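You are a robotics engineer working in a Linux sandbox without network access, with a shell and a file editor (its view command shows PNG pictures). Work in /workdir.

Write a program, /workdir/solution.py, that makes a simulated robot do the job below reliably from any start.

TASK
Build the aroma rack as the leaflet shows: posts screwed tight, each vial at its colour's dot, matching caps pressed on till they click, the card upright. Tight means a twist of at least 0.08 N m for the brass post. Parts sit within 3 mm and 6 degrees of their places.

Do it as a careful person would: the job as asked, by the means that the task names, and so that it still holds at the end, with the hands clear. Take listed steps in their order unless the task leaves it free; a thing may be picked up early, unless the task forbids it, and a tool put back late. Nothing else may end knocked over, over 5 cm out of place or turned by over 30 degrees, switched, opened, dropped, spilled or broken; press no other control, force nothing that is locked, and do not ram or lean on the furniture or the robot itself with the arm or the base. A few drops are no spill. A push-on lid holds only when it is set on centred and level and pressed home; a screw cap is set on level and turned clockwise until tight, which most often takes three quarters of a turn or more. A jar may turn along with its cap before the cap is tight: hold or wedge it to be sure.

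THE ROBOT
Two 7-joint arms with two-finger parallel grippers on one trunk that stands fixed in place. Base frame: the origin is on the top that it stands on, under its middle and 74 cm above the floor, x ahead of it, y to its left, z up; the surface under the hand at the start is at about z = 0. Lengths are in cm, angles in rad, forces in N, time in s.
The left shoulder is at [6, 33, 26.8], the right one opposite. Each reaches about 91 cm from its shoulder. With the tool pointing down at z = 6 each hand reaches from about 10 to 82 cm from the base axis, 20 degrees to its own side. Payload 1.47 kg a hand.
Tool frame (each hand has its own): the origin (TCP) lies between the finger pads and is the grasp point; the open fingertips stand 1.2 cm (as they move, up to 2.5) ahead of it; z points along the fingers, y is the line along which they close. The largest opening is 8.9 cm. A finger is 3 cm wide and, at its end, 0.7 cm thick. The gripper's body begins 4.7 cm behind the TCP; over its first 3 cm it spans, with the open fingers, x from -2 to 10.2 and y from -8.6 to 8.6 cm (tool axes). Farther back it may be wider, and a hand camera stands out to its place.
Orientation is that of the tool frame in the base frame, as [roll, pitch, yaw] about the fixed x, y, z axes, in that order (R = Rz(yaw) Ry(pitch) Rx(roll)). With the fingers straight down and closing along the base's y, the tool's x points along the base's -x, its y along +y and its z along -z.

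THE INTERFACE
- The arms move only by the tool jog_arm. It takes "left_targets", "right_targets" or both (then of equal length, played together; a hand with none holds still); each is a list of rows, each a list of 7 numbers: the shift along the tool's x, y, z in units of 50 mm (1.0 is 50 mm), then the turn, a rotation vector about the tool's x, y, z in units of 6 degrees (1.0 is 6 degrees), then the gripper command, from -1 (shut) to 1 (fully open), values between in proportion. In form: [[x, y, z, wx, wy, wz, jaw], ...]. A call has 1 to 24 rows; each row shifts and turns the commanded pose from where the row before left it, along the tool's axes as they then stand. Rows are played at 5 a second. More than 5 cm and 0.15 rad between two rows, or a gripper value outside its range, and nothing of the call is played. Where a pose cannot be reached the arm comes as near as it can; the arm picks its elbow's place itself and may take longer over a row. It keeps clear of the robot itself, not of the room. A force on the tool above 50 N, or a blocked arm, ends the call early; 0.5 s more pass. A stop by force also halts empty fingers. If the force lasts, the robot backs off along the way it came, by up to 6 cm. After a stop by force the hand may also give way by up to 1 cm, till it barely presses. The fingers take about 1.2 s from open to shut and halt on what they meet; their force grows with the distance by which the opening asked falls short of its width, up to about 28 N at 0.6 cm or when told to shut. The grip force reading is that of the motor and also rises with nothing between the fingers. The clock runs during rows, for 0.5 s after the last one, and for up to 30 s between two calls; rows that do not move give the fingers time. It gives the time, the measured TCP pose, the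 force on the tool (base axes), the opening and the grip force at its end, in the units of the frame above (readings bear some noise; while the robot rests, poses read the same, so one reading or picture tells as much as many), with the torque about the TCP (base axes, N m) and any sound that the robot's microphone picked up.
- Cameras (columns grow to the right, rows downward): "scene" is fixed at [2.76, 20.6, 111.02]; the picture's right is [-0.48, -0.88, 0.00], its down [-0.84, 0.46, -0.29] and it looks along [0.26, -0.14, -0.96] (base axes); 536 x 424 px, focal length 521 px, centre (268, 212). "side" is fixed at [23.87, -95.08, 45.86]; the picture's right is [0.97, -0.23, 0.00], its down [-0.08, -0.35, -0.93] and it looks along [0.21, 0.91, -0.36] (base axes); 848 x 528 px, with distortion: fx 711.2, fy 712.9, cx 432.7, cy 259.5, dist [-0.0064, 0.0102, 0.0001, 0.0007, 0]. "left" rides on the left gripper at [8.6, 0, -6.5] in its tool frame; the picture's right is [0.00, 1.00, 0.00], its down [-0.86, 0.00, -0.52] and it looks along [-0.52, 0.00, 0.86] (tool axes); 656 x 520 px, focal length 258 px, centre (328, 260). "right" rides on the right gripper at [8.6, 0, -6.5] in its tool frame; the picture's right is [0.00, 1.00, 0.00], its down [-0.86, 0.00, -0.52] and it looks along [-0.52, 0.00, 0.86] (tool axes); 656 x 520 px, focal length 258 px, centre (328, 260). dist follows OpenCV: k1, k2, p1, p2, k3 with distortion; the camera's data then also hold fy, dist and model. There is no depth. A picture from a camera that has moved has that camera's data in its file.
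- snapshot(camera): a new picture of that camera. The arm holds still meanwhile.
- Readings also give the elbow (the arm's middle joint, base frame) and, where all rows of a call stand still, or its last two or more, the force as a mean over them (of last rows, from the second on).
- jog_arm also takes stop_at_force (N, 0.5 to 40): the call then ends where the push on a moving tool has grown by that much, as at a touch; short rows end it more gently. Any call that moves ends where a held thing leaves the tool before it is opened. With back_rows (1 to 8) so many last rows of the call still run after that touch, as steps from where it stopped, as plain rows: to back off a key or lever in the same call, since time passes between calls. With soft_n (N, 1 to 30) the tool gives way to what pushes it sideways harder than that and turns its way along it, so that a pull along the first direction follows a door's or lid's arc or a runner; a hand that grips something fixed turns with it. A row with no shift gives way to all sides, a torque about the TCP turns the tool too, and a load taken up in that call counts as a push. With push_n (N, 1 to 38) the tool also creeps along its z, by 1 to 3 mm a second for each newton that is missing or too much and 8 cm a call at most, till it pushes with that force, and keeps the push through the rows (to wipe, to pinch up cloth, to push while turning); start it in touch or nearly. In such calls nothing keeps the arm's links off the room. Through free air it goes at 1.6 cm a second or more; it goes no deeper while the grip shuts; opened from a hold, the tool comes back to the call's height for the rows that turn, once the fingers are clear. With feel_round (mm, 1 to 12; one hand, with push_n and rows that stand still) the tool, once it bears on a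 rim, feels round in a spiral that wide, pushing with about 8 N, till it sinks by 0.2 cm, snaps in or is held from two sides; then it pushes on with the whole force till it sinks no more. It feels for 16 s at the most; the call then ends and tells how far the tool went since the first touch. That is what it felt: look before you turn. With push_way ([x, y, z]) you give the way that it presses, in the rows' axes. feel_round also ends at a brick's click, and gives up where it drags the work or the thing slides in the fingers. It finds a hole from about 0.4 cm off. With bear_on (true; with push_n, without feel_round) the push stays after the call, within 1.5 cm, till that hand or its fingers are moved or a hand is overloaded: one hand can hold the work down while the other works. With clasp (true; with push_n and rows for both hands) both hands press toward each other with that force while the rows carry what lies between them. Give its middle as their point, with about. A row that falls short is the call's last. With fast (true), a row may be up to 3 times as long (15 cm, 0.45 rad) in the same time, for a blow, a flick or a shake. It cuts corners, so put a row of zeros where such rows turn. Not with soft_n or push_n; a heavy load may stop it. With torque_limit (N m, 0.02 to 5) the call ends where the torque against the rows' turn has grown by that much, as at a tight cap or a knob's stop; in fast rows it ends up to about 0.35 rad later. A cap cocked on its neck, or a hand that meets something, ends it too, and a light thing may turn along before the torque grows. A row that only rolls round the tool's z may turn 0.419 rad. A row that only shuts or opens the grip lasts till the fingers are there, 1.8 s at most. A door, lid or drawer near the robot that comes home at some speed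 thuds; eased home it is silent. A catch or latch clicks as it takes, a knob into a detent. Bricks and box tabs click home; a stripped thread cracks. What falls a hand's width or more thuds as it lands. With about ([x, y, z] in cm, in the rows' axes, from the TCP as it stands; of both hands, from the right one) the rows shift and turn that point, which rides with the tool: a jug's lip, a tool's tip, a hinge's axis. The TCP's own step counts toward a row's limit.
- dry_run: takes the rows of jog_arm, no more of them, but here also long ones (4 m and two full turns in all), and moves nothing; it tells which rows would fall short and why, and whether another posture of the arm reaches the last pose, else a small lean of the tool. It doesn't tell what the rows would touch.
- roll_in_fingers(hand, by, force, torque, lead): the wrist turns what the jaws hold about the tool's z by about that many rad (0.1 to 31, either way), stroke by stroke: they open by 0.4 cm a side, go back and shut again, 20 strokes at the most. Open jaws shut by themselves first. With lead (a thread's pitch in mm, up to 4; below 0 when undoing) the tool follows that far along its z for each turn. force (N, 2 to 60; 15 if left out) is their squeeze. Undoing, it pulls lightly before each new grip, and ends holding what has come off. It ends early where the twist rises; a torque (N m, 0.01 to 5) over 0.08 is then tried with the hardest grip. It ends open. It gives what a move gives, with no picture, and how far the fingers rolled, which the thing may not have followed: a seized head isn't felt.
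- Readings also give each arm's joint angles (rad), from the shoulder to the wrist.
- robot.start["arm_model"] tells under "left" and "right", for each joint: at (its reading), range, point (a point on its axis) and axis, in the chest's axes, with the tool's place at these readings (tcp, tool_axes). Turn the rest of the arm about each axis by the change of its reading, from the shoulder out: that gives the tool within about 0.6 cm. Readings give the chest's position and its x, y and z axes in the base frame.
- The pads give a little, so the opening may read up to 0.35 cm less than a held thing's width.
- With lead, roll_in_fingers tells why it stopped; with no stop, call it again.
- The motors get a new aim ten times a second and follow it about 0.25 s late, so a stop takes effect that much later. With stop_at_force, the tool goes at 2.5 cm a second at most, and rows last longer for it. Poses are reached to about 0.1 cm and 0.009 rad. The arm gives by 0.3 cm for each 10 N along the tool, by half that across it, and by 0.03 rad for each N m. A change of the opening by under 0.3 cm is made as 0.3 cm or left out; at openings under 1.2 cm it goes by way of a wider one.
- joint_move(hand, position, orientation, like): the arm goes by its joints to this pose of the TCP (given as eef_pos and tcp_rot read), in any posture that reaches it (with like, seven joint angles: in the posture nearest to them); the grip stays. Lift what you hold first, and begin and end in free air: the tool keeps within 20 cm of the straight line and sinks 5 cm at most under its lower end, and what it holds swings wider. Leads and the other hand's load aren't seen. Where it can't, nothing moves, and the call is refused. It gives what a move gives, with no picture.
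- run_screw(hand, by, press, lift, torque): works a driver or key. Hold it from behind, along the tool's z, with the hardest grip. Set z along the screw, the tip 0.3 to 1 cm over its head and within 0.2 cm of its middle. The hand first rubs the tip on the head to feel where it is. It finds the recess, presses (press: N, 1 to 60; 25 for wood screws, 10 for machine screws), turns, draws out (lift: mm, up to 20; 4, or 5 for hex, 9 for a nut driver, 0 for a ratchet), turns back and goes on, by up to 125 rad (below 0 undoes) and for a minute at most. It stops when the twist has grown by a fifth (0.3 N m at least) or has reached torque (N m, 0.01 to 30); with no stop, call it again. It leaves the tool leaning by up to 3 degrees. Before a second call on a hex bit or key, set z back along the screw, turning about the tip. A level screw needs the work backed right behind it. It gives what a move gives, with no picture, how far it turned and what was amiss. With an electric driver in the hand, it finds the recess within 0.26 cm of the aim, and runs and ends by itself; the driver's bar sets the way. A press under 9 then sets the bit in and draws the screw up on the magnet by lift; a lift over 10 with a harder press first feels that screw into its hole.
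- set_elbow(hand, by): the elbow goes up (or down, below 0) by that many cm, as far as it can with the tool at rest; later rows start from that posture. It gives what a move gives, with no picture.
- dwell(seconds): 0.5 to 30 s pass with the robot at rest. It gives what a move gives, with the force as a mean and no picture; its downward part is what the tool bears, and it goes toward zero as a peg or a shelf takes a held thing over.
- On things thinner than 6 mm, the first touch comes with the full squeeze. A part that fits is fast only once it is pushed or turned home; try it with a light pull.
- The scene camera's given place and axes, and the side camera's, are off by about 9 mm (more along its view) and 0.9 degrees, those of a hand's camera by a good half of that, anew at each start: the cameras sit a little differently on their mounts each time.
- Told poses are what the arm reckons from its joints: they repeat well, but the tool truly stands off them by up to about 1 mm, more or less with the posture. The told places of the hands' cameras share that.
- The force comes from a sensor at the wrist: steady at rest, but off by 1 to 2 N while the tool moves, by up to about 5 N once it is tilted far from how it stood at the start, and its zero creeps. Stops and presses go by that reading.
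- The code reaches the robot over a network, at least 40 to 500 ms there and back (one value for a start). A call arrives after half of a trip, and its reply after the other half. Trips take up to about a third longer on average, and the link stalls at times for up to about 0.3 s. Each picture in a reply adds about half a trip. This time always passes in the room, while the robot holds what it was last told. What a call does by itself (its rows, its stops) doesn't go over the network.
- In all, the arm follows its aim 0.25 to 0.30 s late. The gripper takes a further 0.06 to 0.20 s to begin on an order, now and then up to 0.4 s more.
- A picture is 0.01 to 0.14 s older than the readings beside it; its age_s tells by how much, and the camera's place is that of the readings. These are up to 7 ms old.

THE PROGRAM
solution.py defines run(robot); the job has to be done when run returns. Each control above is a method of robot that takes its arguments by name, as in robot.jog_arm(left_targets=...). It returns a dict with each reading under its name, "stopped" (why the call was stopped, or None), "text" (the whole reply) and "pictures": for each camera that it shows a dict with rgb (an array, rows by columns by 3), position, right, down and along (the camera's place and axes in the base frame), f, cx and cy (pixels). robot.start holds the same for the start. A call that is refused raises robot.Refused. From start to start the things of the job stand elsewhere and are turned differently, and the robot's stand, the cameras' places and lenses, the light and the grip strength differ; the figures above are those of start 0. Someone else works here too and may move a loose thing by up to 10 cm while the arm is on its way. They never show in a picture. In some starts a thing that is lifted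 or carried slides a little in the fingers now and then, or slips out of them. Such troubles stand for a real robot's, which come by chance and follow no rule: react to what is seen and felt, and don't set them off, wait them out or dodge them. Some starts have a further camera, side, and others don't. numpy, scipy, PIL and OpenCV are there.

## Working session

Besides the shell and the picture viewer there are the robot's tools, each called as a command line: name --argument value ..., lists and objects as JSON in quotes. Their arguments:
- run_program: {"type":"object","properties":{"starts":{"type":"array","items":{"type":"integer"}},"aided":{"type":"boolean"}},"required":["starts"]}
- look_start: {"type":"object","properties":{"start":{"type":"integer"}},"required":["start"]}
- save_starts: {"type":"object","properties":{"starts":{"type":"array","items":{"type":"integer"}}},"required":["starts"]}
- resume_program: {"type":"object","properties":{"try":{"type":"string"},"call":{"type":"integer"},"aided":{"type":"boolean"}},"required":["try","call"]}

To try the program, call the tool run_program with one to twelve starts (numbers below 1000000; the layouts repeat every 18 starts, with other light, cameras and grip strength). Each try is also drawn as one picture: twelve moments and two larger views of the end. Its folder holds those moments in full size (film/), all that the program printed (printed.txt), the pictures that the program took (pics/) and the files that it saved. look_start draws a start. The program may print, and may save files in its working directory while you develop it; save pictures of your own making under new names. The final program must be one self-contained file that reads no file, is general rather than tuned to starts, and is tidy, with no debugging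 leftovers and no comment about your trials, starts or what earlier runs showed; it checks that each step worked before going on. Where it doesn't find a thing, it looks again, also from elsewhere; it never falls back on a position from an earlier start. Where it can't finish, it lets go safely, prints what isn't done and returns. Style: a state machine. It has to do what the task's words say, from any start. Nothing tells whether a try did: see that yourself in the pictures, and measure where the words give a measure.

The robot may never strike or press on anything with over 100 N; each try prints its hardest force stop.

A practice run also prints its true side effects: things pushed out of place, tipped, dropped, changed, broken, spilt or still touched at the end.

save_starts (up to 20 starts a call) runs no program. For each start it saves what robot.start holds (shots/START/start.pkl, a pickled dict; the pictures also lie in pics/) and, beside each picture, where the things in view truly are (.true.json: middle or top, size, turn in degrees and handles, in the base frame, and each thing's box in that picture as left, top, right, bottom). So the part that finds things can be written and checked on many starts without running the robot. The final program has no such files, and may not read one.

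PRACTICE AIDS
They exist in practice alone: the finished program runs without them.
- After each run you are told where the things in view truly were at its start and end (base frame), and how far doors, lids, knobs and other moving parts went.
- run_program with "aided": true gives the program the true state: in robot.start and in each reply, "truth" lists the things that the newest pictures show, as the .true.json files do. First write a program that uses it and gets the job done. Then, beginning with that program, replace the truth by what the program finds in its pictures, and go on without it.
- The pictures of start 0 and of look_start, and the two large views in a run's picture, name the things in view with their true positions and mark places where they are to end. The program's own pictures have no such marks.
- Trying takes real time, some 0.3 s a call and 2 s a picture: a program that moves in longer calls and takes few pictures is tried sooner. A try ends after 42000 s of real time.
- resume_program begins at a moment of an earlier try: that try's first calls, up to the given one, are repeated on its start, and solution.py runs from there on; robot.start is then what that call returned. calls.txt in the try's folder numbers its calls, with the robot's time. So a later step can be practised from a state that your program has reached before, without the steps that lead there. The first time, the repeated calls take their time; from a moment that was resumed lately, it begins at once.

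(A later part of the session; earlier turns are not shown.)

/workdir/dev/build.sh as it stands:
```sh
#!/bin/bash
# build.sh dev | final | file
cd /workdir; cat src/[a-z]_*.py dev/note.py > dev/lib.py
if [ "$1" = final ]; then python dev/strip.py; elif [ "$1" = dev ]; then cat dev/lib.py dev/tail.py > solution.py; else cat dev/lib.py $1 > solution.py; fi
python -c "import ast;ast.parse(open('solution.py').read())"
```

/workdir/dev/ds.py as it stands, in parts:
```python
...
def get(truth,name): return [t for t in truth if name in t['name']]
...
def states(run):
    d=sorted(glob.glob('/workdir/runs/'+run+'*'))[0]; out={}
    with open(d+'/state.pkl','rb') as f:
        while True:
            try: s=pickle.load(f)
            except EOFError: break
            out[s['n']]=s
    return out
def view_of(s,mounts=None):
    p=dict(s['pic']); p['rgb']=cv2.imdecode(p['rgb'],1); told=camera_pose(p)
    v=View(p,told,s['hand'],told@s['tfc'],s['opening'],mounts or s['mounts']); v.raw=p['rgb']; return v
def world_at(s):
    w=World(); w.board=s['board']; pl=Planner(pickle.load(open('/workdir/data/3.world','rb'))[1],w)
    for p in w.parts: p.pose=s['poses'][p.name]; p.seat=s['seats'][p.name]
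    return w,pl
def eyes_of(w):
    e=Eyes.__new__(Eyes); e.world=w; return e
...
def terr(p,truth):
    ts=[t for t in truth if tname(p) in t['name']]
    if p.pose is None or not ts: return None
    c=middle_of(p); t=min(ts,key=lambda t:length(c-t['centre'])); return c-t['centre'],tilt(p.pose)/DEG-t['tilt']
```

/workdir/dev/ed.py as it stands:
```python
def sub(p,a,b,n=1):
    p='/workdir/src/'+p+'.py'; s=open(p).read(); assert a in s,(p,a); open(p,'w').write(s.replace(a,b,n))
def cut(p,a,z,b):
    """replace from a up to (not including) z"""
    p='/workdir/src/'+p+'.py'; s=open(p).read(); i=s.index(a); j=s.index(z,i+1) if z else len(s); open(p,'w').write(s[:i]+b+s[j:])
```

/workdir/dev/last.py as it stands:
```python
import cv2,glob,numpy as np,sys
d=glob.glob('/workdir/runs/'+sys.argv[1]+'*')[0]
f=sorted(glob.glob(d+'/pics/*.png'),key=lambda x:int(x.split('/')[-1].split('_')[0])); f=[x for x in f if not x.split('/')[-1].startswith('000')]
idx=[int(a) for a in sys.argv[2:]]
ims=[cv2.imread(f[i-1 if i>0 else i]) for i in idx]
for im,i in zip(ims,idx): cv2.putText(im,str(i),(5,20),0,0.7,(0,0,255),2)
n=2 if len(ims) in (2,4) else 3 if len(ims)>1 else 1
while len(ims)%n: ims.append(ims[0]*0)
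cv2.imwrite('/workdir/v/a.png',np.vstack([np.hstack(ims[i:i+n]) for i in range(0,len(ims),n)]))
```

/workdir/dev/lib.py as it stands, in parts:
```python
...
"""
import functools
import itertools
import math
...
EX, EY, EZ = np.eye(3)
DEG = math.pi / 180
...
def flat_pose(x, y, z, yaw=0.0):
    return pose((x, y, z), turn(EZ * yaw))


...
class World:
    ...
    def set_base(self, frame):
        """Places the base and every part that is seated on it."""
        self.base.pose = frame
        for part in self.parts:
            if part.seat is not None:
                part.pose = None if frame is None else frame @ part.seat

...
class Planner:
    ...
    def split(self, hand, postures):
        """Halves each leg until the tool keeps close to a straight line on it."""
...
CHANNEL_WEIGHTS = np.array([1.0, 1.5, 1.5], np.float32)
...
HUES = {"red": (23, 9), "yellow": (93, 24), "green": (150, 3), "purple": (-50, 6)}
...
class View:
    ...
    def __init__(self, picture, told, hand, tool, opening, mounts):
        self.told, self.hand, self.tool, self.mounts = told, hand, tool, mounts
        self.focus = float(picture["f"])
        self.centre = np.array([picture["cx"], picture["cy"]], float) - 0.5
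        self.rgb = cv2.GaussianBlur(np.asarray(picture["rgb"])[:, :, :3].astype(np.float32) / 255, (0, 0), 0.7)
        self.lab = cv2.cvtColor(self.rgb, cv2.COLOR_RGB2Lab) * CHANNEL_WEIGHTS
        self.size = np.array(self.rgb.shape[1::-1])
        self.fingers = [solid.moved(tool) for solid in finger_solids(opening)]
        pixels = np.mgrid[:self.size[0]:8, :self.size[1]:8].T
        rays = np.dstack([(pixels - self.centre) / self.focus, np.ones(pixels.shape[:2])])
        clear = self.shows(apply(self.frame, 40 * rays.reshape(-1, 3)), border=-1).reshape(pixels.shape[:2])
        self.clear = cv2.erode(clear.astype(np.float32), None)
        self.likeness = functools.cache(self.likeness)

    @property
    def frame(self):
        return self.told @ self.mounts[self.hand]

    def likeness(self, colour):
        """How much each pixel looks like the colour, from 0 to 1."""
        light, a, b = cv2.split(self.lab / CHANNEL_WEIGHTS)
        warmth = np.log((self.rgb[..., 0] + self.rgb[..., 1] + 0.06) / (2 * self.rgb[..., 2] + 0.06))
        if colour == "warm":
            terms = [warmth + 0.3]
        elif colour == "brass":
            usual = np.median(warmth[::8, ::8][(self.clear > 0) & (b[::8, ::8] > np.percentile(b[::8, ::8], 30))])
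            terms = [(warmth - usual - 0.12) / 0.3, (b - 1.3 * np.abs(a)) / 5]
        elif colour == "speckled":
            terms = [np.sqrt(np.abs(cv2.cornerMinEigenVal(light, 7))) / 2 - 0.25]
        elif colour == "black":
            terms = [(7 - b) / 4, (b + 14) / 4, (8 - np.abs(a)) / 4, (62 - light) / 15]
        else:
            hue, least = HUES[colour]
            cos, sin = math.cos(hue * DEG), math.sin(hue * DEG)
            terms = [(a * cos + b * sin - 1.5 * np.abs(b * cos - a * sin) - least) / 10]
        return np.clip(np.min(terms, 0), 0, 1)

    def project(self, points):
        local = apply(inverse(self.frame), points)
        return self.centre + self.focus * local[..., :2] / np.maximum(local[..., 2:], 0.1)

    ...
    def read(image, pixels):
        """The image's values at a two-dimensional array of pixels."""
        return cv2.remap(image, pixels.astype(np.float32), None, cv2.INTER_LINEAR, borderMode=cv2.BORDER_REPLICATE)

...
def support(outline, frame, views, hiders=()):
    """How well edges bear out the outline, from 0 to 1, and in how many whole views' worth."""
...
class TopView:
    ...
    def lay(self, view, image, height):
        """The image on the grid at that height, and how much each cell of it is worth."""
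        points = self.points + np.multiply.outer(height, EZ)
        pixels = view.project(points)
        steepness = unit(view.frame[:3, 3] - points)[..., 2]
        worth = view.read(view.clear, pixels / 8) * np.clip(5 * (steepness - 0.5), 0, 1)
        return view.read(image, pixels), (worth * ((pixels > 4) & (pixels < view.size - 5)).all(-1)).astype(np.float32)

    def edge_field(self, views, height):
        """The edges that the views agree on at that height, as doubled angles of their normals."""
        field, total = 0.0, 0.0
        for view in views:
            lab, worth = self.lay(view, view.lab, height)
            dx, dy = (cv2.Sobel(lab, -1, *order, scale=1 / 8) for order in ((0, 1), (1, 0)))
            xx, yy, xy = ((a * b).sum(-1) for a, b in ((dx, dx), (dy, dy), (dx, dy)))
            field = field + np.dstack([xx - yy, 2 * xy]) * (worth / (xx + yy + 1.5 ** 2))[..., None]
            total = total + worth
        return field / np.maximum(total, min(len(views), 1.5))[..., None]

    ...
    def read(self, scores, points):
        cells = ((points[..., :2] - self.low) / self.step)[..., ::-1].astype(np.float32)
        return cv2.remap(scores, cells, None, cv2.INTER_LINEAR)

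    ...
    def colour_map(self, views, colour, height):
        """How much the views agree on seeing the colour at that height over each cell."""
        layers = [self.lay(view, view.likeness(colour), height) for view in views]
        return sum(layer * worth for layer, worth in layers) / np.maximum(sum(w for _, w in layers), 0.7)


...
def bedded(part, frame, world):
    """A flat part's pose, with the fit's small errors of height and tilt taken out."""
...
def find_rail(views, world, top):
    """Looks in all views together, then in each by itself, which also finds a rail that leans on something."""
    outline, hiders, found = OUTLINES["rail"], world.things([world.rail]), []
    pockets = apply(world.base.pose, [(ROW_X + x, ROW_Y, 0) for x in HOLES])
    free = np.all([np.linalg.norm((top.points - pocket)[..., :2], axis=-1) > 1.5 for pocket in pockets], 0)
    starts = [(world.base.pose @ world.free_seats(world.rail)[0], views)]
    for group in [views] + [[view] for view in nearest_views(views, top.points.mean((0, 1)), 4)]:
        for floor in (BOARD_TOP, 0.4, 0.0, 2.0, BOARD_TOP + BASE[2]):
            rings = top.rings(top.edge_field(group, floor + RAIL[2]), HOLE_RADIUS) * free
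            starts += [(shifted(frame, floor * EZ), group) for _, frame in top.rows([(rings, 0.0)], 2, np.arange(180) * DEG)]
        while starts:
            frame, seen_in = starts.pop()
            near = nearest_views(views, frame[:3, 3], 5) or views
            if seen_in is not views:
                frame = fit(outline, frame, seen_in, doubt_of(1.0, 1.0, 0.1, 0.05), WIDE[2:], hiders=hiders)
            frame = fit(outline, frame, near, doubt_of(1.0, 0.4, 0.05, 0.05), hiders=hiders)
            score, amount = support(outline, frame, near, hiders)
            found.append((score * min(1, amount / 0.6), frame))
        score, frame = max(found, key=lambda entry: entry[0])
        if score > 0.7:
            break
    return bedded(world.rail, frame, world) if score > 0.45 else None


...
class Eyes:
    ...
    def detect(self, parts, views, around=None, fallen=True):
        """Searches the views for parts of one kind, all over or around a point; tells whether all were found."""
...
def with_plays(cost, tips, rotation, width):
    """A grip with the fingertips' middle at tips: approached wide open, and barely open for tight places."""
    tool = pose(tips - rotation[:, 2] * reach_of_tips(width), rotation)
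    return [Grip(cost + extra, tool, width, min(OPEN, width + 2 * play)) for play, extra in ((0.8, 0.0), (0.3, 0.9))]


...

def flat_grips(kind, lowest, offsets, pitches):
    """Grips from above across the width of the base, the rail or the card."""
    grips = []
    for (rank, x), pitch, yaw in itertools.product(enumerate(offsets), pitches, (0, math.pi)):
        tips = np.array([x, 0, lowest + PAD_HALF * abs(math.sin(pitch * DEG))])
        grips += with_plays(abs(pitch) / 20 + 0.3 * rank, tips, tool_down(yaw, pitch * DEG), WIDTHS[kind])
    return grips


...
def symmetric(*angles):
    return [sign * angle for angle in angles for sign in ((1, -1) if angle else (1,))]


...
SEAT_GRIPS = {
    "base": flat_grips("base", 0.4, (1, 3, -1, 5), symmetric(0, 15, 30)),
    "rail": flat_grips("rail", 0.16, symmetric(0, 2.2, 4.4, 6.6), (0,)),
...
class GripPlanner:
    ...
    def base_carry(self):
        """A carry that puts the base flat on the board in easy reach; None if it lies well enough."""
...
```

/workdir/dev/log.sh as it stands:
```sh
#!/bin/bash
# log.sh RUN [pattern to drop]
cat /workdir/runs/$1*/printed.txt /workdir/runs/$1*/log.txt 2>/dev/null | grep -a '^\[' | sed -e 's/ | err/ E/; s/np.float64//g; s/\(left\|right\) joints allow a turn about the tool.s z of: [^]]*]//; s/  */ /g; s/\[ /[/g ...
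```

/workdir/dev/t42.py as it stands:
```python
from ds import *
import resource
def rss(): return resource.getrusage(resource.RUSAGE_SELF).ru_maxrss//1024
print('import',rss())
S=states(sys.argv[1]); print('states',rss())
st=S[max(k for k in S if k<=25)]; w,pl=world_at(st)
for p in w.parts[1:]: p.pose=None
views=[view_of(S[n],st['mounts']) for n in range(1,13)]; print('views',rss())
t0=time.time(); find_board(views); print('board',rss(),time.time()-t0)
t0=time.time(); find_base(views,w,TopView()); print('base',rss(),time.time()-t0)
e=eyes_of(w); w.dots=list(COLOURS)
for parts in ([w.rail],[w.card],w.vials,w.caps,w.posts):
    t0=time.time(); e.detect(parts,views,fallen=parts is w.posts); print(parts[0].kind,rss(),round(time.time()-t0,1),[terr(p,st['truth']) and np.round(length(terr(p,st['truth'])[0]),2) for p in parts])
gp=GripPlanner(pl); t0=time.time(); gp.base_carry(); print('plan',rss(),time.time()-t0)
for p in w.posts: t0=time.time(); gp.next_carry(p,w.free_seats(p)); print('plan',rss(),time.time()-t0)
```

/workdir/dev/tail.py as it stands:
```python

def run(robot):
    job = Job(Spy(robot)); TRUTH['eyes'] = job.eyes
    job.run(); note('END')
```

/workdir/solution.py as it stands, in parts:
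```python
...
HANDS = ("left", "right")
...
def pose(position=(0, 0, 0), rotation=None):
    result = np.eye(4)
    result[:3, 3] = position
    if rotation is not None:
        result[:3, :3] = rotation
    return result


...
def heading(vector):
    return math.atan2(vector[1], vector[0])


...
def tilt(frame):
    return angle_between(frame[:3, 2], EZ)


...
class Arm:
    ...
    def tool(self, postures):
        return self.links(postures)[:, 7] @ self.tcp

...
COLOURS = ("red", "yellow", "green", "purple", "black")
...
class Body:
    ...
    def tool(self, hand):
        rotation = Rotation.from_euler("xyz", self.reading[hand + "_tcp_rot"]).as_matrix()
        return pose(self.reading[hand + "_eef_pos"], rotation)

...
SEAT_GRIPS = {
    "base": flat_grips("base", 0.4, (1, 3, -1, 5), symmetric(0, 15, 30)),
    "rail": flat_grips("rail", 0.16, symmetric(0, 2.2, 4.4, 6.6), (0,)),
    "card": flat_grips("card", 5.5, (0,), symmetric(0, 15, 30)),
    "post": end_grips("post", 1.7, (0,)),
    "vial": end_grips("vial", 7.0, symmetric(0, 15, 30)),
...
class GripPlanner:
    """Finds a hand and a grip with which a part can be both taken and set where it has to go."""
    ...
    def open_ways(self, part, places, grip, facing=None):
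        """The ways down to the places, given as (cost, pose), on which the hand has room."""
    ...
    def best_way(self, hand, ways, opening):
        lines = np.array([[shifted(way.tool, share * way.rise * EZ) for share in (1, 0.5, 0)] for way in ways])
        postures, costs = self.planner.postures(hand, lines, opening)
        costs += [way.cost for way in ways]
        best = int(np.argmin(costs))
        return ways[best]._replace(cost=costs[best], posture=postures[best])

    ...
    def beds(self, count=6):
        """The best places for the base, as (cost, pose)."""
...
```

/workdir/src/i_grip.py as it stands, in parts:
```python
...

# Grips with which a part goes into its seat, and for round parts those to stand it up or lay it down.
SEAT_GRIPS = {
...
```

```bash
cd /workdir/dev && python - <<'E'
from ed import *
sub('f_see','''        self.rgb = cv2.GaussianBlur(np.asarray(picture["rgb"])[:, :, :3].astype(np.float32) / 255, (0, 0), 0.7)
        self.lab = cv2.cvtColor(self.rgb, cv2.COLOR_RGB2Lab) * CHANNEL_WEIGHTS
        self.size = np.array(self.rgb.shape[1::-1])
''','''        rgb = cv2.GaussianBlur(np.asarray(picture["rgb"])[:, :, :3].astype(np.float32) / 255, (0, 0), 0.7)
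        self.lab = cv2.cvtColor(rgb, cv2.COLOR_RGB2Lab) * CHANNEL_WEIGHTS
        self.warmth = np.log((rgb[..., 0] + rgb[..., 1] + 0.06) / (2 * rgb[..., 2] + 0.06)).astype(np.float16)
        self.size, self.known = np.array(rgb.shape[1::-1]), {}
''')
sub('f_see','''        self.likeness = functools.cache(self.likeness)
''','')
cut('f_see','    def likeness(self, colour):','        if colour == "warm":','''    def likeness(self, colour):
        """How much each pixel looks like the colour, from 0 to 1."""
        if colour not in self.known:
            self.known[colour] = (255 * np.clip(np.min(self.colour_tests(colour), 0), 0, 1) + 0.5).astype(np.uint8)
        return self.known[colour] * np.float32(1 / 255)

    def colour_tests(self, colour):
        """Images that all reach 1 where a pixel has the colour."""
        light, a, b = cv2.split(self.lab / CHANNEL_WEIGHTS)
        warmth = self.warmth.astype(np.float32)
''')
cut('f_see','        if colour == "warm":','    def project(','''        if colour == "warm":
            return [warmth + 0.3]
        if colour == "brass":
            usual = np.median(warmth[::8, ::8][(self.clear > 0) & (b[::8, ::8] > np.percentile(b[::8, ::8], 30))])
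            return [(warmth - usual - 0.12) / 0.3, (b - 1.3 * np.abs(a)) / 5]
        if colour == "speckled":
            return [np.sqrt(np.abs(cv2.cornerMinEigenVal(light, 7))) / 2 - 0.25]
        if colour == "black":
            return [(7 - b) / 4, (b + 14) / 4, (8 - np.abs(a)) / 4, (62 - light) / 15]
        hue, least = HUES[colour]
        cos, sin = math.cos(hue * DEG), math.sin(hue * DEG)
        return [(a * cos + b * sin - 1.5 * np.abs(b * cos - a * sin) - least) / 10]

''')
sub('g_find','''        layers = [self.lay(view, view.likeness(colour), height) for view in views]
        return sum(layer * worth for layer, worth in layers) / np.maximum(sum(w for _, w in layers), 0.7)
''','''        agreed, total = 0.0, 0.0
        for view in views:
            layer, worth = self.lay(view, view.likeness(colour), height)
            agreed, total = agreed + layer * worth, total + worth
        return agreed / np.maximum(total, 0.7)
''')
cut('g_find','        points = self.points + np.multiply.outer(height, EZ)\n','    def edge_field','''        frame = view.frame.astype(np.float32)
        offsets = self.points - frame[:3, 3]
        offsets[..., 2] += height
        local = cv2.transform(offsets, frame[:3, :3].T)
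        pixels = view.centre.astype(np.float32) + view.focus * local[..., :2] / np.maximum(local[..., 2:], 0.1)
        steepness = -offsets[..., 2] / np.sqrt(np.einsum("ijk,ijk->ij", offsets, offsets))
        worth = view.read(view.clear, pixels / 8) * np.clip(5 * (steepness - 0.5), 0, 1)
        return view.read(image, pixels), worth * cv2.inRange(pixels, (4, 4), tuple(view.size - 5.0)) / 255

''')
sub('a_head','import functools\n','')
s=open('t42.py').read().replace("st=S[max(k for k in S if k<=25)]","st=S[25]"); open('t42.py','w').write(s)
E
grep -n functools ../src/*.py; cd .. && dev/build.sh dev && cd dev && python t42.py 028_start381
```

```text
import 91
states 169
views 258
board 293 1.2596766948699951
base 318 1.269587755203247
rail 352 3.8 [np.float64(0.06)]
card 352 0.0 [np.float64(0.09)]
vial 352 3.3 [np.float64(0.09), np.float64(0.13), np.float64(0.1), np.float64(0.12), np.float64(0.11)]
cap 373 3.5 [np.float64(0.08), np.float64(0.1), np.float64(0.1), np.float64(0.09), np.float64(0.07)]
post 373 6.3 [np.float64(0.18), np.float64(0.26)]
plan 373 0.11947965621948242
plan 373 1.0986640453338623
plan 373 12.6771080493927
```

```bash
cd /workdir/dev && cat > t43.py <<'E'
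from ds import *
def dbg(w,pl):
    gp=GripPlanner(pl); base=w.base; beds=gp.beds(); print('base',base.pose[:3,3],heading(base.pose[:3,0])/DEG,tilt(base.pose)/DEG,'beds',[(round(c,1),f[:2,3]) for c,f in beds])
    for grip in SEAT_GRIPS['base']:
        picks=gp.open_ways(base,[(0.0,base.pose)],grip); places=gp.open_ways(base,beds,grip) if picks else []
        if picks: print(round(grip.cost,1),grip.tool[:3,3],grip.tool[:3,2],grip.tool[0,0].round(),grip.opening,len(places),[(round(gp.best_way(h,picks,grip.opening).cost,1),round(gp.best_way(h,places,grip.opening).cost,1) if places else None) for h in HANDS])
if __name__=='__main__':
    st=states(sys.argv[1])[int(sys.argv[2])]; w,pl=world_at(st); w.dots=list(COLOURS)
    for p in w.parts: print(p.name,terr(p,st['truth']),end='; ')
    print(); dbg(w,pl)
E
python t43.py 024_start379 21; diff <(sed -n '/^WIDTHS/,/^DETOUR/p' ../runs/024_start379/solution.py) <(sed -n '/^WIDTHS/,/^DETOUR/p' ../solution.py) | head -40
```

```text
base (array([ 0.02, -0.02, -0.55]), 0.15764766860203822); post 1 (array([-0.05,  0.06,  0.05]), -0.009441914267540596); post 2 (array([-0.03, -0.03,  0.04]), 0.1192956373702998); rail (array([ 0.11, -0.07, -0.05]), 0.0); red vial (array([-0.04,  0.07, -0.06]), 0.9112251982835625); yellow vial (array([ 0.01,  0.  , -0.04]), 0.09085925496095346); green vial (array([-0.01, -0.  , -0.05]), 1.0227728342821123); purple vial (array([-0.06,  0.13, -0.05]), 0.6268881982786045); black vial (array([ 0.  ,  0.03, -0.04]), 0.4445734339100811); red cap (array([-0.07, -0.02,  0.03]), 0.6232682828550558); yellow cap (array([-0.06,  0.05,  0.06]), 0.42195979640917247); green cap (array([-0.04, -0.01,  0.04]), 0.17179085560731588); purple cap (array([-0.06, -0.02,  0.05]), 0.4237343789059764); black cap (array([-0.02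,  0.03,  0.04]), 0.5364944784909804); card (array([0.01, 0.04, 0.02]), 0.3993649789959481); 
base [15.12  0.38  0.95] 98.36788095807265 0.15764766860203822 beds [(np.float64(0.4), array([28.34,  1.35])), (np.float64(0.4), array([28.34,  1.35])), (np.float64(0.5), array([29.34,  1.34])), (np.float64(0.5), array([27.34,  1.36])), (np.float64(0.6), array([27.34,  1.36])), (np.float64(0.6), array([30.34,  1.33]))]
1.8 [3.8  0.   2.53] [-0.5   0.   -0.87] 1.0 8.9 6 [(np.float64(inf), np.float64(1.0)), (np.float64(inf), np.float64(0.7))]
2.7 [3.8  0.   2.53] [-0.5   0.   -0.87] 1.0 8.4 6 [(np.float64(inf), np.float64(1.0)), (np.float64(inf), np.float64(0.7))]
1.8 [ 3.8  -0.    2.53] [-0.5   0.   -0.87] -1.0 8.9 6 [(np.float64(inf), np.float64(1.0)), (np.float64(inf), np.float64(1.2))]
2.7 [ 3.8  -0.    2.53] [-0.5   0.   -0.87] -1.0 8.4 6 [(np.float64(inf), np.float64(1.0)), (np.float64(inf), np.float64(1.2))]
2.1 [-1.8   0.    2.53] [ 0.5  -0.   -0.87] -1.0 8.9 6 [(np.float64(inf), np.float64(0.7)), (np.float64(inf), np.float64(0.8))]
3.0 [-1.8   0.    2.53] [ 0.5  -0.   -0.87] -1.0 8.4 6 [(np.float64(inf), np.float64(0.7)), (np.float64(inf), np.float64(0.8))]
2.1 [-1.8   0.    2.53] [ 0.5   0.   -0.87] 1.0 8.9 6 [(np.float64(inf), np.float64(1.2)), (np.float64(inf), np.float64(0.8))]
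3.0 [-1.8   0.    2.53] [ 0.5   0.   -0.87] 1.0 8.4 6 [(np.float64(inf), np.float64(1.2)), (np.float64(inf), np.float64(0.8))]
1.6 [5.41 0.   2.33] [-0.26  0.   -0.97] 1.0 8.9 6 [(np.float64(inf), np.float64(0.9)), (np.float64(0.9), np.float64(0.7))]
2.5 [5.41 0.   2.33] [-0.26  0.   -0.97] 1.0 8.4 6 [(np.float64(inf), np.float64(0.9)), (np.float64(0.9), np.float64(0.7))]
1.6 [ 5.41 -0.    2.33] [-0.26  0.   -0.97] -1.0 8.9 6 [(np.float64(1.9), np.float64(0.9)), (np.float64(1.7), np.float64(1.0))]
2.5 [ 5.41 -0.    2.33] [-0.26  0.   -0.97] -1.0 8.4 6 [(np.float64(1.9), np.float64(0.9)), (np.float64(1.7), np.float64(1.0))]
2.4 [5.8  0.   2.53] [-0.5   0.   -0.87] 1.0 8.9 6 [(np.float64(inf), np.float64(1.5)), (np.float64(0.8), np.float64(0.7))]
3.3 [5.8  0.   2.53] [-0.5   0.   -0.87] 1.0 8.4 6 [(np.float64(inf), np.float64(1.5)), (np.float64(0.8), np.float64(0.7))]
2.4 [ 5.8  -0.    2.53] [-0.5   0.   -0.87] -1.0 8.9 6 [(np.float64(inf), np.float64(1.5)), (np.float64(1.5), np.float64(1.2))]
3.3 [ 5.8  -0.    2.53] [-0.5   0.   -0.87] -1.0 8.4 6 [(np.float64(inf), np.float64(1.5)), (np.float64(1.4), np.float64(1.2))]
39a40,49
> def tipping_grips(frame):
>     """Grips on a cap, upright in the frame, whose fingertips clear the ground both as it stands and as it lies."""
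>     grips = []
>     for rank, pitch in enumerate(symmetric(60, 66, 53, 46)):
>         rotation, angle = tool_down(0, pitch * DEG), abs(pitch * DEG)
>         tips = (np.sign(rotation[0, 2]) * (CAP_RADIUS - 0.22 - PAD_HALF * math.cos(angle)), 0, 0.22 + PAD_HALF * math.sin(angle))
>         grips += with_plays(0.5 + 0.15 * rank, apply(frame, tips), frame[:3, :3] @ rotation, WIDTHS["cap"])
>     return grips
> 
> 
77c87
<     "card": flat_grips("card", 6.6, (0,), symmetric(0, 15, 30)),
---
>     "card": flat_grips("card", 5.5, (0,), symmetric(0, 15, 30)),
84c94
<     "cap": end_grips("cap", 0.25, symmetric(0, 15, 30, 45, 60)) + side_grips("cap", (1.0,), (50, 40, 62), 50)
---
>     "cap": end_grips("cap", 0.25, symmetric(0, 15, 30, 45, 60)) + tipping_grips(np.eye(4))
87a98
> LAY_GRIPS["cap"] += tipping_grips(pose(CAP_HEIGHT * EZ, turn(EY * math.pi)))
```

```bash
cd /workdir/dev && cat > t44.py <<'E'
from t43 import *
S=states('028_start379'); st=states('024_start379')[21]; w,pl=world_at(st)
for p in w.parts[1:]: p.pose=None
views=[view_of(S[n],st['mounts']) for n in range(1,13)]
e=eyes_of(w); w.dots=list(COLOURS)
for parts in ([w.rail],[w.card],w.vials,w.caps,w.posts):
    e.detect(parts,views,fallen=parts is w.posts); print(parts[0].kind,[terr(p,st['truth']) and (np.round(terr(p,st['truth'])[0],2),round(terr(p,st['truth'])[1])) for p in parts])
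gp=GripPlanner(pl); c=gp.base_carry(); print(c and c.cost)
E
python t44.py; python - <<'E'
from t43 import *
S=states('028_start391'); st=S[27]; w,pl=world_at(st); w.dots=list(COLOURS)
for p in w.parts: print(p.name,terr(p,st['truth']),end='; ')
E
```

```text
rail [(array([-27.21, -14.62,   2.31]), 3)]
card [(array([-0.02,  0.04,  0.03]), 1)]
vial [(array([-0.03,  0.12, -0.07]), 1), (array([ 0.  ,  0.  , -0.05]), 0), (array([-0.02,  0.01, -0.06]), 1), (array([-0.06,  0.12, -0.06]), 1), (array([-0.01,  0.04, -0.04]), 1)]
cap [(array([-0.07, -0.02,  0.03]), 1), (array([-0.06,  0.05,  0.06]), 0), (array([-0.04, -0.01,  0.04]), 0), (array([-0.06, -0.03,  0.05]), 1), (array([-0.02,  0.03,  0.04]), 0)]
post [(array([-0.05,  0.06,  0.03]), 0), (array([0.04, 0.01, 0.18]), 0)]
base None; post 1 (array([-0.06, -0.02,  0.05]), -0.16531159615539082); post 2 (array([ 0.05, -0.01,  0.03]), -0.40247578057574174); rail (array([ 0.03, -0.04, -0.05]), 0.0); red vial (array([ 0.04, -0.01, -0.02]), 0.07445031379276074); yellow vial (array([ 0.04, -0.02, -0.03]), 0.13216769789285748); green vial (array([ 0.02, -0.02, -0.03]), 0.1294971224361636); purple vial (array([ 0.05, -0.01, -0.04]), 0.1061462477265142); black vial (array([ 0.04, -0.03, -0.05]), 0.10223940390286522); red cap (array([ 0.03, -0.05,  0.03]), 0.09889342785786708); yellow cap (array([ 0.04, -0.05,  0.05]), 0.19296167490483385); green cap (array([ 0.04, -0.06,  0.05]), 0.6545441869885199); purple cap (array([ 0.05, -0.04,  0.04]), 0.7024951162921009); black cap (array([ 0.  , -0.05,  0.02]), 0.5472394529145939); card (array([ 0.05, -0.04,  0.06]), 0.20081888346437943); Traceback (most recent call last):
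  File "/workdir/dev/t44.py", line 8, in <module>
    gp=GripPlanner(pl); c=gp.base_carry(); print(c and c.cost)
                          ~~~~~~~~~~~~~^^
  File "/workdir/dev/lib.py", line 1892, in base_carry
    raise Hopeless("the base cannot be gripped")
lib.Hopeless: the base cannot be gripped
```

```bash
cd /workdir/dev && python - <<'E'
from ed import *
sub('i_grip','''def flat_grips(kind, lowest, offsets, pitches):''','''def flat_grips(kind, lowest, offsets, pitches, extra=0.0):''')
sub('i_grip','''with_plays(abs(pitch) / 20 + 0.3 * rank, tips''','''with_plays(extra + abs(pitch) / 20 + 0.3 * rank, tips''')
sub('i_grip','''    "base": flat_grips("base", 0.4, (1, 3, -1, 5), symmetric(0, 15, 30)),''','''    "base": flat_grips("base", 0.4, (1, 3, -1, 5, 7), symmetric(0, 15, 30))
    + flat_grips("base", 1.12, (1, 3, -1, 5, 7), symmetric(0, 15), 1.5),''')
sub('g_find','''            score, amount = support(outline, frame, near, hiders)
            found.append((score * min(1, amount / 0.6), frame))
''','''            score, amount = support(outline, frame, near, hiders)
            sunk = bedded(world.rail, frame, world)[2, 3] - frame[2, 3] > 0.5
            found.append((0.0 if sunk else score * min(1, amount / 0.6), frame))
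''')
E
cd .. && dev/build.sh dev && cd dev && sed -i 's/^gp=GripPlanner(pl); c=gp.base_carry.*/print(support(OUTLINES["rail"],w.rail.pose,nearest_views(views,w.rail.pose[:3,3],5),w.things([w.rail])))/' t44.py && python t44.py; python - <<'E'
from t43 import *
S=states('028_start391'); st=S[27]; w,pl=world_at(st); w.dots=list(COLOURS)
w.set_base(flat_pose(15.4,0.4,0,91*DEG)); dbg(w,pl)
for x in (15.8,14.5,12,9,6):
  for y in (-4,0,4):
    w.set_base(flat_pose(x,y,0,91*DEG))
    try: c=GripPlanner(pl).base_carry(); print(x,y,c.hand,round(c.cost,1),c.grip.tool[:3,3])
    except Hopeless as e: print(x,y,e)
E
```

```text
rail [(array([ 0.11, -0.07, -0.05]), 0)]
card [(array([-0.02,  0.04,  0.03]), 1)]
vial [(array([-0.03,  0.12, -0.07]), 1), (array([ 0.  ,  0.  , -0.05]), 0), (array([-0.02,  0.01, -0.06]), 1), (array([-0.06,  0.12, -0.06]), 1), (array([-0.01,  0.04, -0.04]), 1)]
cap [(array([-0.07, -0.02,  0.03]), 1), (array([-0.06,  0.05,  0.06]), 0), (array([-0.04, -0.01,  0.04]), 0), (array([-0.06, -0.03,  0.05]), 1), (array([-0.02,  0.03,  0.04]), 0)]
post [(array([-0.05,  0.06,  0.03]), 0), (array([0.04, 0.01, 0.18]), 0)]
(np.float64(0.8894840943193626), 4.39908256880734)
base [15.4  0.4  0. ] 91.0 0.0 beds [(np.float64(1.4), array([25.78, -0.84])), (np.float64(1.5), array([24.78, -0.84])), (np.float64(1.8), array([27.78, -2.84])), (np.float64(1.8), array([26.78, -0.84])), (np.float64(1.8), array([27.78, -4.84])), (np.float64(1.9), array([26.78, -2.84]))]
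2.4 [5.   0.   2.71] [ 0.  0. -1.] 1.0 8.9 6 [(np.float64(inf), np.float64(1.8)), (np.float64(inf), np.float64(1.7))]
3.3 [5.   0.   2.71] [ 0.  0. -1.] 1.0 8.4 6 [(np.float64(inf), np.float64(1.8)), (np.float64(inf), np.float64(1.7))]
2.4 [5.   0.   2.71] [ 0.  0. -1.] -1.0 8.9 6 [(np.float64(inf), np.float64(1.7)), (np.float64(inf), np.float64(2.0))]
3.3 [5.   0.   2.71] [ 0.  0. -1.] -1.0 8.4 6 [(np.float64(inf), np.float64(1.7)), (np.float64(inf), np.float64(2.0))]
3.1 [5.41 0.   3.05] [-0.26  0.   -0.97] 1.0 8.9 6 [(np.float64(inf), np.float64(1.8)), (np.float64(0.6), np.float64(1.7))]
4.0 [5.41 0.   3.05] [-0.26  0.   -0.97] 1.0 8.4 6 [(np.float64(inf), np.float64(1.8)), (np.float64(0.6), np.float64(1.7))]
3.1 [ 5.41 -0.    3.05] [-0.26  0.   -0.97] -1.0 8.9 6 [(np.float64(1.7), np.float64(1.8)), (np.float64(1.5), np.float64(2.2))]
4.0 [ 5.41 -0.    3.05] [-0.26  0.   -0.97] -1.0 8.4 6 [(np.float64(1.7), np.float64(1.8)), (np.float64(1.5), np.float64(2.2))]
2.7 [7.   0.   2.71] [ 0.  0. -1.] 1.0 8.9 6 [(np.float64(1.2), np.float64(1.8)), (np.float64(0.5), np.float64(1.7))]
3.6 [7.   0.   2.71] [ 0.  0. -1.] 1.0 8.4 6 [(np.float64(1.2), np.float64(1.8)), (np.float64(0.5), np.float64(1.7))]
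2.7 [7.   0.   2.71] [ 0.  0. -1.] -1.0 8.9 6 [(np.float64(0.6), np.float64(1.7)), (np.float64(1.4), np.float64(2.0))]
3.6 [7.   0.   2.71] [ 0.  0. -1.] -1.0 8.4 6 [(np.float64(0.6), np.float64(1.7)), (np.float64(1.4), np.float64(2.0))]
3.5 [7.41 0.   3.05] [-0.26  0.   -0.97] 1.0 8.9 6 [(np.float64(inf), np.float64(1.8)), (np.float64(0.3), np.float64(1.7))]
4.4 [7.41 0.   3.05] [-0.26  0.   -0.97] 1.0 8.4 6 [(np.float64(inf), np.float64(1.8)), (np.float64(0.3), np.float64(1.7))]
3.5 [6.59 0.   3.05] [ 0.26 -0.   -0.97] -1.0 8.9 6 [(np.float64(inf), np.float64(1.7)), (np.float64(inf), np.float64(1.8))]
4.4 [6.59 0.   3.05] [ 0.26 -0.   -0.97] -1.0 8.4 6 [(np.float64(inf), np.float64(1.7)), (np.float64(inf), np.float64(1.8))]
3.5 [6.59 0.   3.05] [ 0.26  0.   -0.97] 1.0 8.9 6 [(np.float64(inf), np.float64(2.3)), (np.float64(inf), np.float64(1.8))]
4.4 [6.59 0.   3.05] [ 0.26  0.   -0.97] 1.0 8.4 6 [(np.float64(inf), np.float64(2.3)), (np.float64(inf), np.float64(1.8))]
3.5 [ 7.41 -0.    3.05] [-0.26  0.   -0.97] -1.0 8.9 6 [(np.float64(inf), np.float64(1.8)), (np.float64(1.1), np.float64(2.2))]
4.4 [ 7.41 -0.    3.05] [-0.26  0.   -0.97] -1.0 8.4 6 [(np.float64(inf), np.float64(1.8)), (np.float64(1.1), np.float64(2.2))]
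15.8 -4 left 5.1 [-1.41  0.    3.05]
15.8 0 right 5.0 [7.   0.   2.71]
15.8 4 right 4.1 [3.   0.   2.71]
14.5 -4 left 3.8 [-1.41  0.    2.33]
14.5 0 right 3.5 [7.   0.   1.99]
14.5 4 right 2.6 [3.   0.   1.99]
12 -4 the base cannot be gripped
12 0 right 4.2 [7.41 0.   2.33]
12 4 right 3.1 [5.   0.   1.99]
9 -4 the base cannot be gripped
9 0 right 4.5 [7.41 0.   2.33]
9 4 right 3.1 [7.   0.   1.99]
6 -4 the base cannot be gripped
6 0 the base cannot be gripped
6 4 right 3.1 [7.   0.   1.99]
```

```bash
cd /workdir && sed -i 's/(1, 3, -1, 5, 7)/BASE_OFFSETS/g; s/^# Grips with which a part goes into its seat/BASE_OFFSETS = (1, 3, -1, 5, -3, 7, -5)\n&/' src/i_grip.py && dev/build.sh dev; for s in 381 392 394 382 385 393; do echo == $s; dev/log.sh 028_start$s | grep -E "TROUBLE|doubt|REFUSED|visit|touched|REVISIT|PUSH|gauged|no view|detect" | cut -c1-210; done
```

```text
== 381
[82 156s p25] visit the right arm has no free way 
[103 195s p30] REFUSED left from [1.49 -0.47 0.07 2.96 -0.27 1.32 -0.69] like [1.4 0.89 -0.79 1.69 -0.12 1.68 2.4 ] at [41.34 15.78 10.13] other [1.64 0.19 -1.7 0.71 -0.03 1.7 0.01] 1.60 
[152 269s p44] REFUSED left from [1.33 0.25 0.04 2.25 -1.43 0.44 -1.16] like [0.77 0.21 0.02 2.49 -0.45 -0.45 0.24] at [39.46 -11.83 16.56] other [1.64 0.19 -1.7 0.71 -0.03 1.7 0.01] 1.56 
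[153 269s p44] REFUSED left from [1.33 0.25 0.04 2.25 -1.43 0.44 -1.16] like [1.05 0.23 0.03 2.37 -0.94 -0. -0.46] at [25.32 -16.41 9.98] other [1.64 0.19 -1.7 0.71 -0.03 1.7 0.01] 1.56 
[156 272s p44] REFUSED left from [1.07 0.23 0.01 2.38 -0.89 -0.01 -0.5 ] like [0.77 0.21 0.02 2.49 -0.45 -0.45 0.24] at [39.46 -11.83 16.56] other [1.64 0.19 -1.7 0.71 -0.03 1.7 0.01] 1.56 
[517 1021s p148] gauged 0.00 
== 392
[92 211s p27] touched [0.06 -0.01 2.15] right hand out of reach, approached as far as the arm can: row 3 (row 3: the arm would meet the robot's body; short by 2.0 cm and 0.0 rad) | 
[92 211s p27] TROUBLE take the post 2 could not be reached 
[102 230s p28] visit the right arm has no free way 
[107 242s p29] visit the right arm has no free way 
[122 286s p32] touched [0.02 -0.02 1.09] right hand out of reach, approached as far as the arm can: row 3 (row 3: the arm would meet the robot's body; short by 1.1 cm and 0.0 rad) | 
[122 286s p32] TROUBLE take the post 2 could not be reached 
[138 316s p35] visit the right arm has no free way 
[138 316s p35] visit the right arm has no free way 
[138 316s p35] no view ('left', 'right') [3.37 23.44 5.71] 
[146 348s p36] touched [-0.02 0.02 0.6 ] right hand out of reach, approached as far as the arm can: row 3 (row 3: the arm would meet the robot's body; short by 0.6 cm and 0.0 rad) | 
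[146 348s p36] TROUBLE take the post 2 could not be reached 
[166 382s p39] visit the right arm has no free way 
[166 382s p39] visit the right arm has no free way 
[166 382s p39] no view ('left', 'right') [3.42 23.46 5.75] 
[166 382s p39] TROUBLE take the right arm has no free way 
[169 403s p40] visit the right arm has no free way 
[169 403s p40] visit the right arm has no free way 
[169 403s p40] no view ('left', 'right') [3.43 23.46 5.81] 
[176 436s p41] touched [-0.03 -0.05 0.44] right hand out of reach, approached as far as the arm can: row 3 (row 3: the arm would meet the robot's body; short by 0.5 cm and 0.0 rad) | 
[176 436s p41] TROUBLE take the post 2 could not be reached 
[186 454s p43] visit the right arm has no free way 
[267 613s p65] REFUSED right from [0.93 0.03 -0.24 2.24 -0.36 1.19 -0.69] like [1.46 0.83 -0.83 1.59 -0.14 1.85 2.37] at [40.26 -12.63 16.19] other [1.59 0.19 -1.65 0.69 -0.03 1.71 0.01] 1.56 
[324 816s p80] REFUSED left from [0.47 -0.29 0.05 2.62 -0.6 0.78 -1.42] like [1.26 0.79 0. 1.54 -0.93 1.59 2.44] at [40.07 -8.49 10.3 ] other [1.62 0.18 -1.68 0.7 -0.04 1.7 0.01] 1.56 
[344 852s p85] TROUBLE take the post 2 has slipped out of the fingers 
[350 861s p87] detect post 2 0.63 [41.03 -8.29 0.92] E [0.02 -0.1 0.02] tilt 0 est 0.2
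[432 1103s p112] TROUBLE insert the right arm was stopped: stopped (right hand): the held thing left the tool; 
[432 1103s p112] TROUBLE put_back the yellow vial has slipped out of the fingers 
[438 1114s p114] detect yellow vial 0.76 [29.7 22.45 2.17] E [-0.02 0.12 0.07] tilt 90 est 90.0
[712 1607s p190] gauged 0.03 
== 394
[281 647s p80] TROUBLE insert the right arm was stopped: stopped (right hand): the held thing left the tool; 
[281 647s p80] TROUBLE put_back the rail has slipped out of the fingers 
[565 1084s p164] gauged 0.00 
== 382
[97 177s p30] REFUSED right from [1.23 0.25 0.07 2.27 -0.71 0.28 -2.1 ] like [1.75 0.54 -0.91 1.81 -0.36 1.82 2.34] at [36.9 -11.98 23.5 ] other [1.64 0.19 -1.7 0.71 -0.04 1.7 0.02] 1.59 
[512 1032s p150] gauged 0.02 
== 385
[50 80s p14] no view ['left'] [11.52 -0.54 13.11] 
[71 109s p20] no view ['right'] [11.42 -4.7 13.11] 
[509 1088s p148] REFUSED right from [0.45 -0.27 -1.43 2.34 -0.29 1.56 -0.81] like [1.39 0.81 -0.8 1.78 -0.12 1.58 2.4 ] at [42.1 -17.16 9.66] other [1.63 0.18 -1.68 0.71 -0.04 1.7 0.02] 2.69 
[560 1173s p162] gauged -0.02 
== 393
[85 164s p26] detect post 2 0.68 [9.94 27.11 0.66] E [-0.03 -0.01 0.01] tilt 90 est 87.0
[98 182s p30] REFUSED right from [1.36 0.41 0.04 1.99 0.58 0.56 1.75] like [0.69 0.87 0.01 1.07 1.03 1.7 -2.06] at [37.63 22.15 22.74] other [1.66 0.19 -1.72 0.72 -0.03 1.69 0.01] 1.60 
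[185 415s p54] TROUBLE take the post 2 is not at its place 
[192 423s p56] detect post 2 0.75 [34.64 23.56 1.86] E [-0.01 0.03 0.11] tilt 90 est 91.0
[528 1068s p153] gauged -0.01 
```

```bash
cd /workdir && dev/log.sh 028_start393 | sed -n 3,52p | grep -v "in hand" | cut -c1-170; cat > dev/tr.py <<'E'
from ds import *
S=states(sys.argv[1]); last=None
for n,s in S.items():
    ts=[np.round(t['centre'],1).tolist()+[t.get('tilt')] for t in s['truth'] or [] if sys.argv[2] in t['name']]
    if ts!=last and n<int(sys.argv[3]): print(n,s['hand'],ts)
    last=ts
E
cd dev; python tr.py 028_start393 post 60
```

```text
[79 128s p24] calibrated 0.83 12 [0.36 -0.79 -0.03 -0.36 -0.44 -0.18] [-0.17 0.15 -0.56 -0.13 -0.2 -0.01] E [-0.03 -0. -0.55] tilt 0 est 0.4
[85 164s p26] confirm post 2 0.00 [-0. -0. -0.] E [6.33 5.64 0.24] tilt 90 est 82.2
[85 164s p26] detect post 2 0.68 [9.94 27.11 0.66] E [-0.03 -0.01 0.01] tilt 90 est 87.0
[85 164s p26] PLAN post 2 [[-0. -0. 1. ] [35.67 23.28 0.9 ]] right 1.32 0.00 0.80 6.00 
[89 172s p27] confirm post 2 0.73 [0.07 0.09 0.05] E [-0. 0.03 0.01] tilt 90 est 88.0
[92 177s p28] confirm post 2 0.73 [-0.01 0.02 0.09] E [-0.02 0.04 0.04] tilt 90 est 89.1
[93 179s p28] grip 1.60 27.50 [-0.25 0.19 0.31] 
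[98 182s p30] REFUSED right from [1.36 0.41 0.04 1.99 0.58 0.56 1.75] like [0.69 0.87 0.01 1.07 1.03 1.7 -2.06] at [37.63 22.15 22.74] other [1.66 0.19 -1.72 0.72 -0.03 1
[105 200s p31] lowered ((0.0), (0.0)) [0.12 0.08 -0.1 ] [-0.2 0.2 0.6] 
[108 204s p32] confirm post 2 0.26 [-0.03 0.02 -0. ] E [-1.36 1.3 2. ] tilt 90 est 0.0
[108 204s p32] PLAN base [[-0. -0. 1. ] [27.72 7.28 0.9 ]] left 1.17 0.00 0.30 8.35 
[113 214s p33] confirm base 0.85 [-0.02 -0.04 -0. ] E [-0.02 -0.02 -0.55] tilt 0 est 0.4
[116 220s p34] confirm base 0.80 [-0. 0. -0.] E [-0.03 -0.02 -0.55] tilt 0 est 0.4
[118 223s p34] grip 7.80 27.90 [-0.29 0.44 0.71] 
[127 235s p37] lowered ((0.0), (0.0)) [-0.13 0.02 0.03] [0. 0.1 -4.2] 
[130 238s p38] confirm base 0.86 [-0.11 0.04 0. ] E [0.01 0.03 -0.6 ] tilt 0 est 0.0
[136 246s p40] confirm post 1 0.87 [-0. 0. -0.] E [0.02 0.01 0.05] tilt 90 est 89.9
[136 246s p40] PLAN post 1 [[0. -0. 1. ] [41.73 -8.7 0.9 ]] left 0.82 0.00 0.39 6.00 
[139 250s p41] confirm post 1 0.86 [-0. -0.04 0.01] E [0.01 -0.02 0.04] tilt 90 est 90.1
[142 255s p42] confirm post 1 0.73 [0.01 -0.01 0. ] E [0.02 -0.03 0.04] tilt 90 est 90.2
[144 258s p42] grip 1.56 28.40 [-0.16 1.28 0.85] 
[154 272s p45] lowered ((0.0), (0.0)) [0.02 -0.07 0. ] [-1.6 -2.9 0.6] 
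[157 275s p46] confirm post 1 0.75 [-0.04 0.05 0. ] E [-0. 0.04 -0. ] tilt 0 est 0.1
[157 275s p46] PLAN post 1 seat right 0.54 0.00 0.27 6.00 
[161 284s p47] confirm post 1 0.85 [0.03 -0.07 -0. ] E [0.02 -0.02 -0. ] tilt 0 est 0.1
[164 291s p48] confirm post 1 0.83 [0.01 0. 0. ] E [0.03 -0.02 -0. ] tilt 0 est 0.0
[165 292s p48] grip 1.60 27.90 [-0.37 0.14 0.16] 
[172 299s p51] confirm base 0.83 [0.11 -0.04 -0. ] E [0.03 0.03 -0.59] tilt 0 est 0.0
[174 301s p52] confirm base 0.81 [-0.01 0.01 0. ] E [0.02 0.04 -0.59] tilt 0 est 0.0
[176 304s p52] lowered ((0.0), (0.0)) [0.02 -0.02 0.44] [-0.8 -0.4 0.6] 
[177 367s p52] roll fingers rolled: 19.548 | strokes: 7 [0.01 -0.05 -0.36] 
[178 401s p52] roll fingers rolled: 5.428 | strokes: 4 | stopped: the twist at the wrist rose to the torque asked for [0.07 -0.08 -0.49] 
[182 408s p53] confirm base 0.83 [-0.02 -0.02 0. ] E [0. 0.03 -0.59] tilt 0 est 0.0
[182 408s p53] verify 0.79 [0.01 -0.01 0.07] E [-0.05 0. 0.06] tilt 0 est 0.0
[182 408s p53] PLAN post 2 seat right 0.59 0.00 0.27 12.44 
[185 415s p54] confirm post 2 0.15 [-0.05 0.16 0. ] E [-1.41 1.46 2. ] tilt 90 est 0.0
[185 415s p54] TROUBLE take the post 2 is not at its place 
1 right [[18.2, 30.7, 1.4, 77], [15.7, -13.5, 0.8, 90]]
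25 right [[11.9, 25.1, 0.8, 90], [15.7, -13.5, 0.8, 90]]
30 right [[12.0, 25.0, 6.7, 56], [15.7, -13.5, 0.8, 90]]
31 right [[35.6, 23.3, 16.3, 32], [15.7, -13.5, 0.8, 90]]
32 right [[37.0, 22.0, 1.7, 90], [15.7, -13.5, 0.8, 90]]
44 left [[37.0, 22.0, 1.7, 90], [15.6, -13.5, 6.8, 90]]
45 left [[37.0, 22.0, 1.7, 90], [41.7, -8.7, 9.7, 0]]
46 left [[37.0, 22.0, 1.7, 90], [41.7, -8.7, 3.7, 0]]
50 right [[37.0, 22.0, 1.7, 90], [41.7, -8.7, 9.7, 0]]
51 right [[37.0, 22.0, 1.7, 90], [30.1, -9.0, 11.9, 0]]
52 right [[37.0, 22.0, 1.7, 90], [30.1, -9.1, 7.8, 0]]
53 right [[37.0, 22.0, 1.7, 90], [30.2, -9.1, 5.9, 0]]
```

```bash
cd /workdir && dev/log.sh 028_start393 | sed -n 8,16p | cut -c1-200; python dev/last.py 028_start393 28 29 30 32; grep -n -A12 "^9[0-7] " runs/028_start393/calls.txt | head -12
```

```text
[92 177s p28] confirm post 2 0.73 [-0.01 0.02 0.09] E [-0.02 0.04 0.04] tilt 90 est 89.1
[93 179s p28] grip 1.60 27.50 [-0.25 0.19 0.31] 
[94 179s p29] in hand 0.65 [0.02 0.05 -0.01] [-0.01 -0.12 0.04] 1.60 E [-0.01 0.05 0.09] tilt 90 est 89.4 true in hand [0.43 0. 2.28]
[97 182s p30] in hand 0.13 [0.01 -0. 0.03] [0. -0.01 0. ] 1.60 E [-0.09 0.13 0.18] tilt 56 est 89.4 true in hand [0.55 -0.01 2.33]
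[98 182s p30] REFUSED right from [1.36 0.41 0.04 1.99 0.58 0.56 1.75] like [0.69 0.87 0.01 1.07 1.03 1.7 -2.06] at [37.63 22.15 22.74] other [1.66 0.19 -1.72 0.72 -0.03 1.69 0.01] 1.60 
[103 191s p31] in hand 0.15 [0.01 -0. -0.01] [0. -0.02 0. ] 1.60 E [0.08 -0.01 -0.06] tilt 32 est 1.3 true in hand [0.56 -0.03 2.34]
[105 200s p31] lowered ((0.0), (0.0)) [0.12 0.08 -0.1 ] [-0.2 0.2 0.6] 
[108 204s p32] confirm post 2 0.26 [-0.03 0.02 -0. ] E [-1.36 1.3 2. ] tilt 90 est 0.0
[108 204s p32] PLAN base [[-0. -0. 1. ] [27.72 7.28 0.9 ]] left 1.17 0.00 0.30 8.35 
90:90 173.8 s jog_arm
91:91 177.1 s jog_arm
92:92 177.2 s snapshot
93:93 178.9 s jog_arm
94:94 179.1 s snapshot
95:95 180.6 s jog_arm
96:96 182.0 s jog_arm
97:97 182.2 s snapshot
98-98 185.4 s joint_move
99-99 188.5 s joint_move
100-100 190.2 s joint_move
101-101 191.4 s dwell
```

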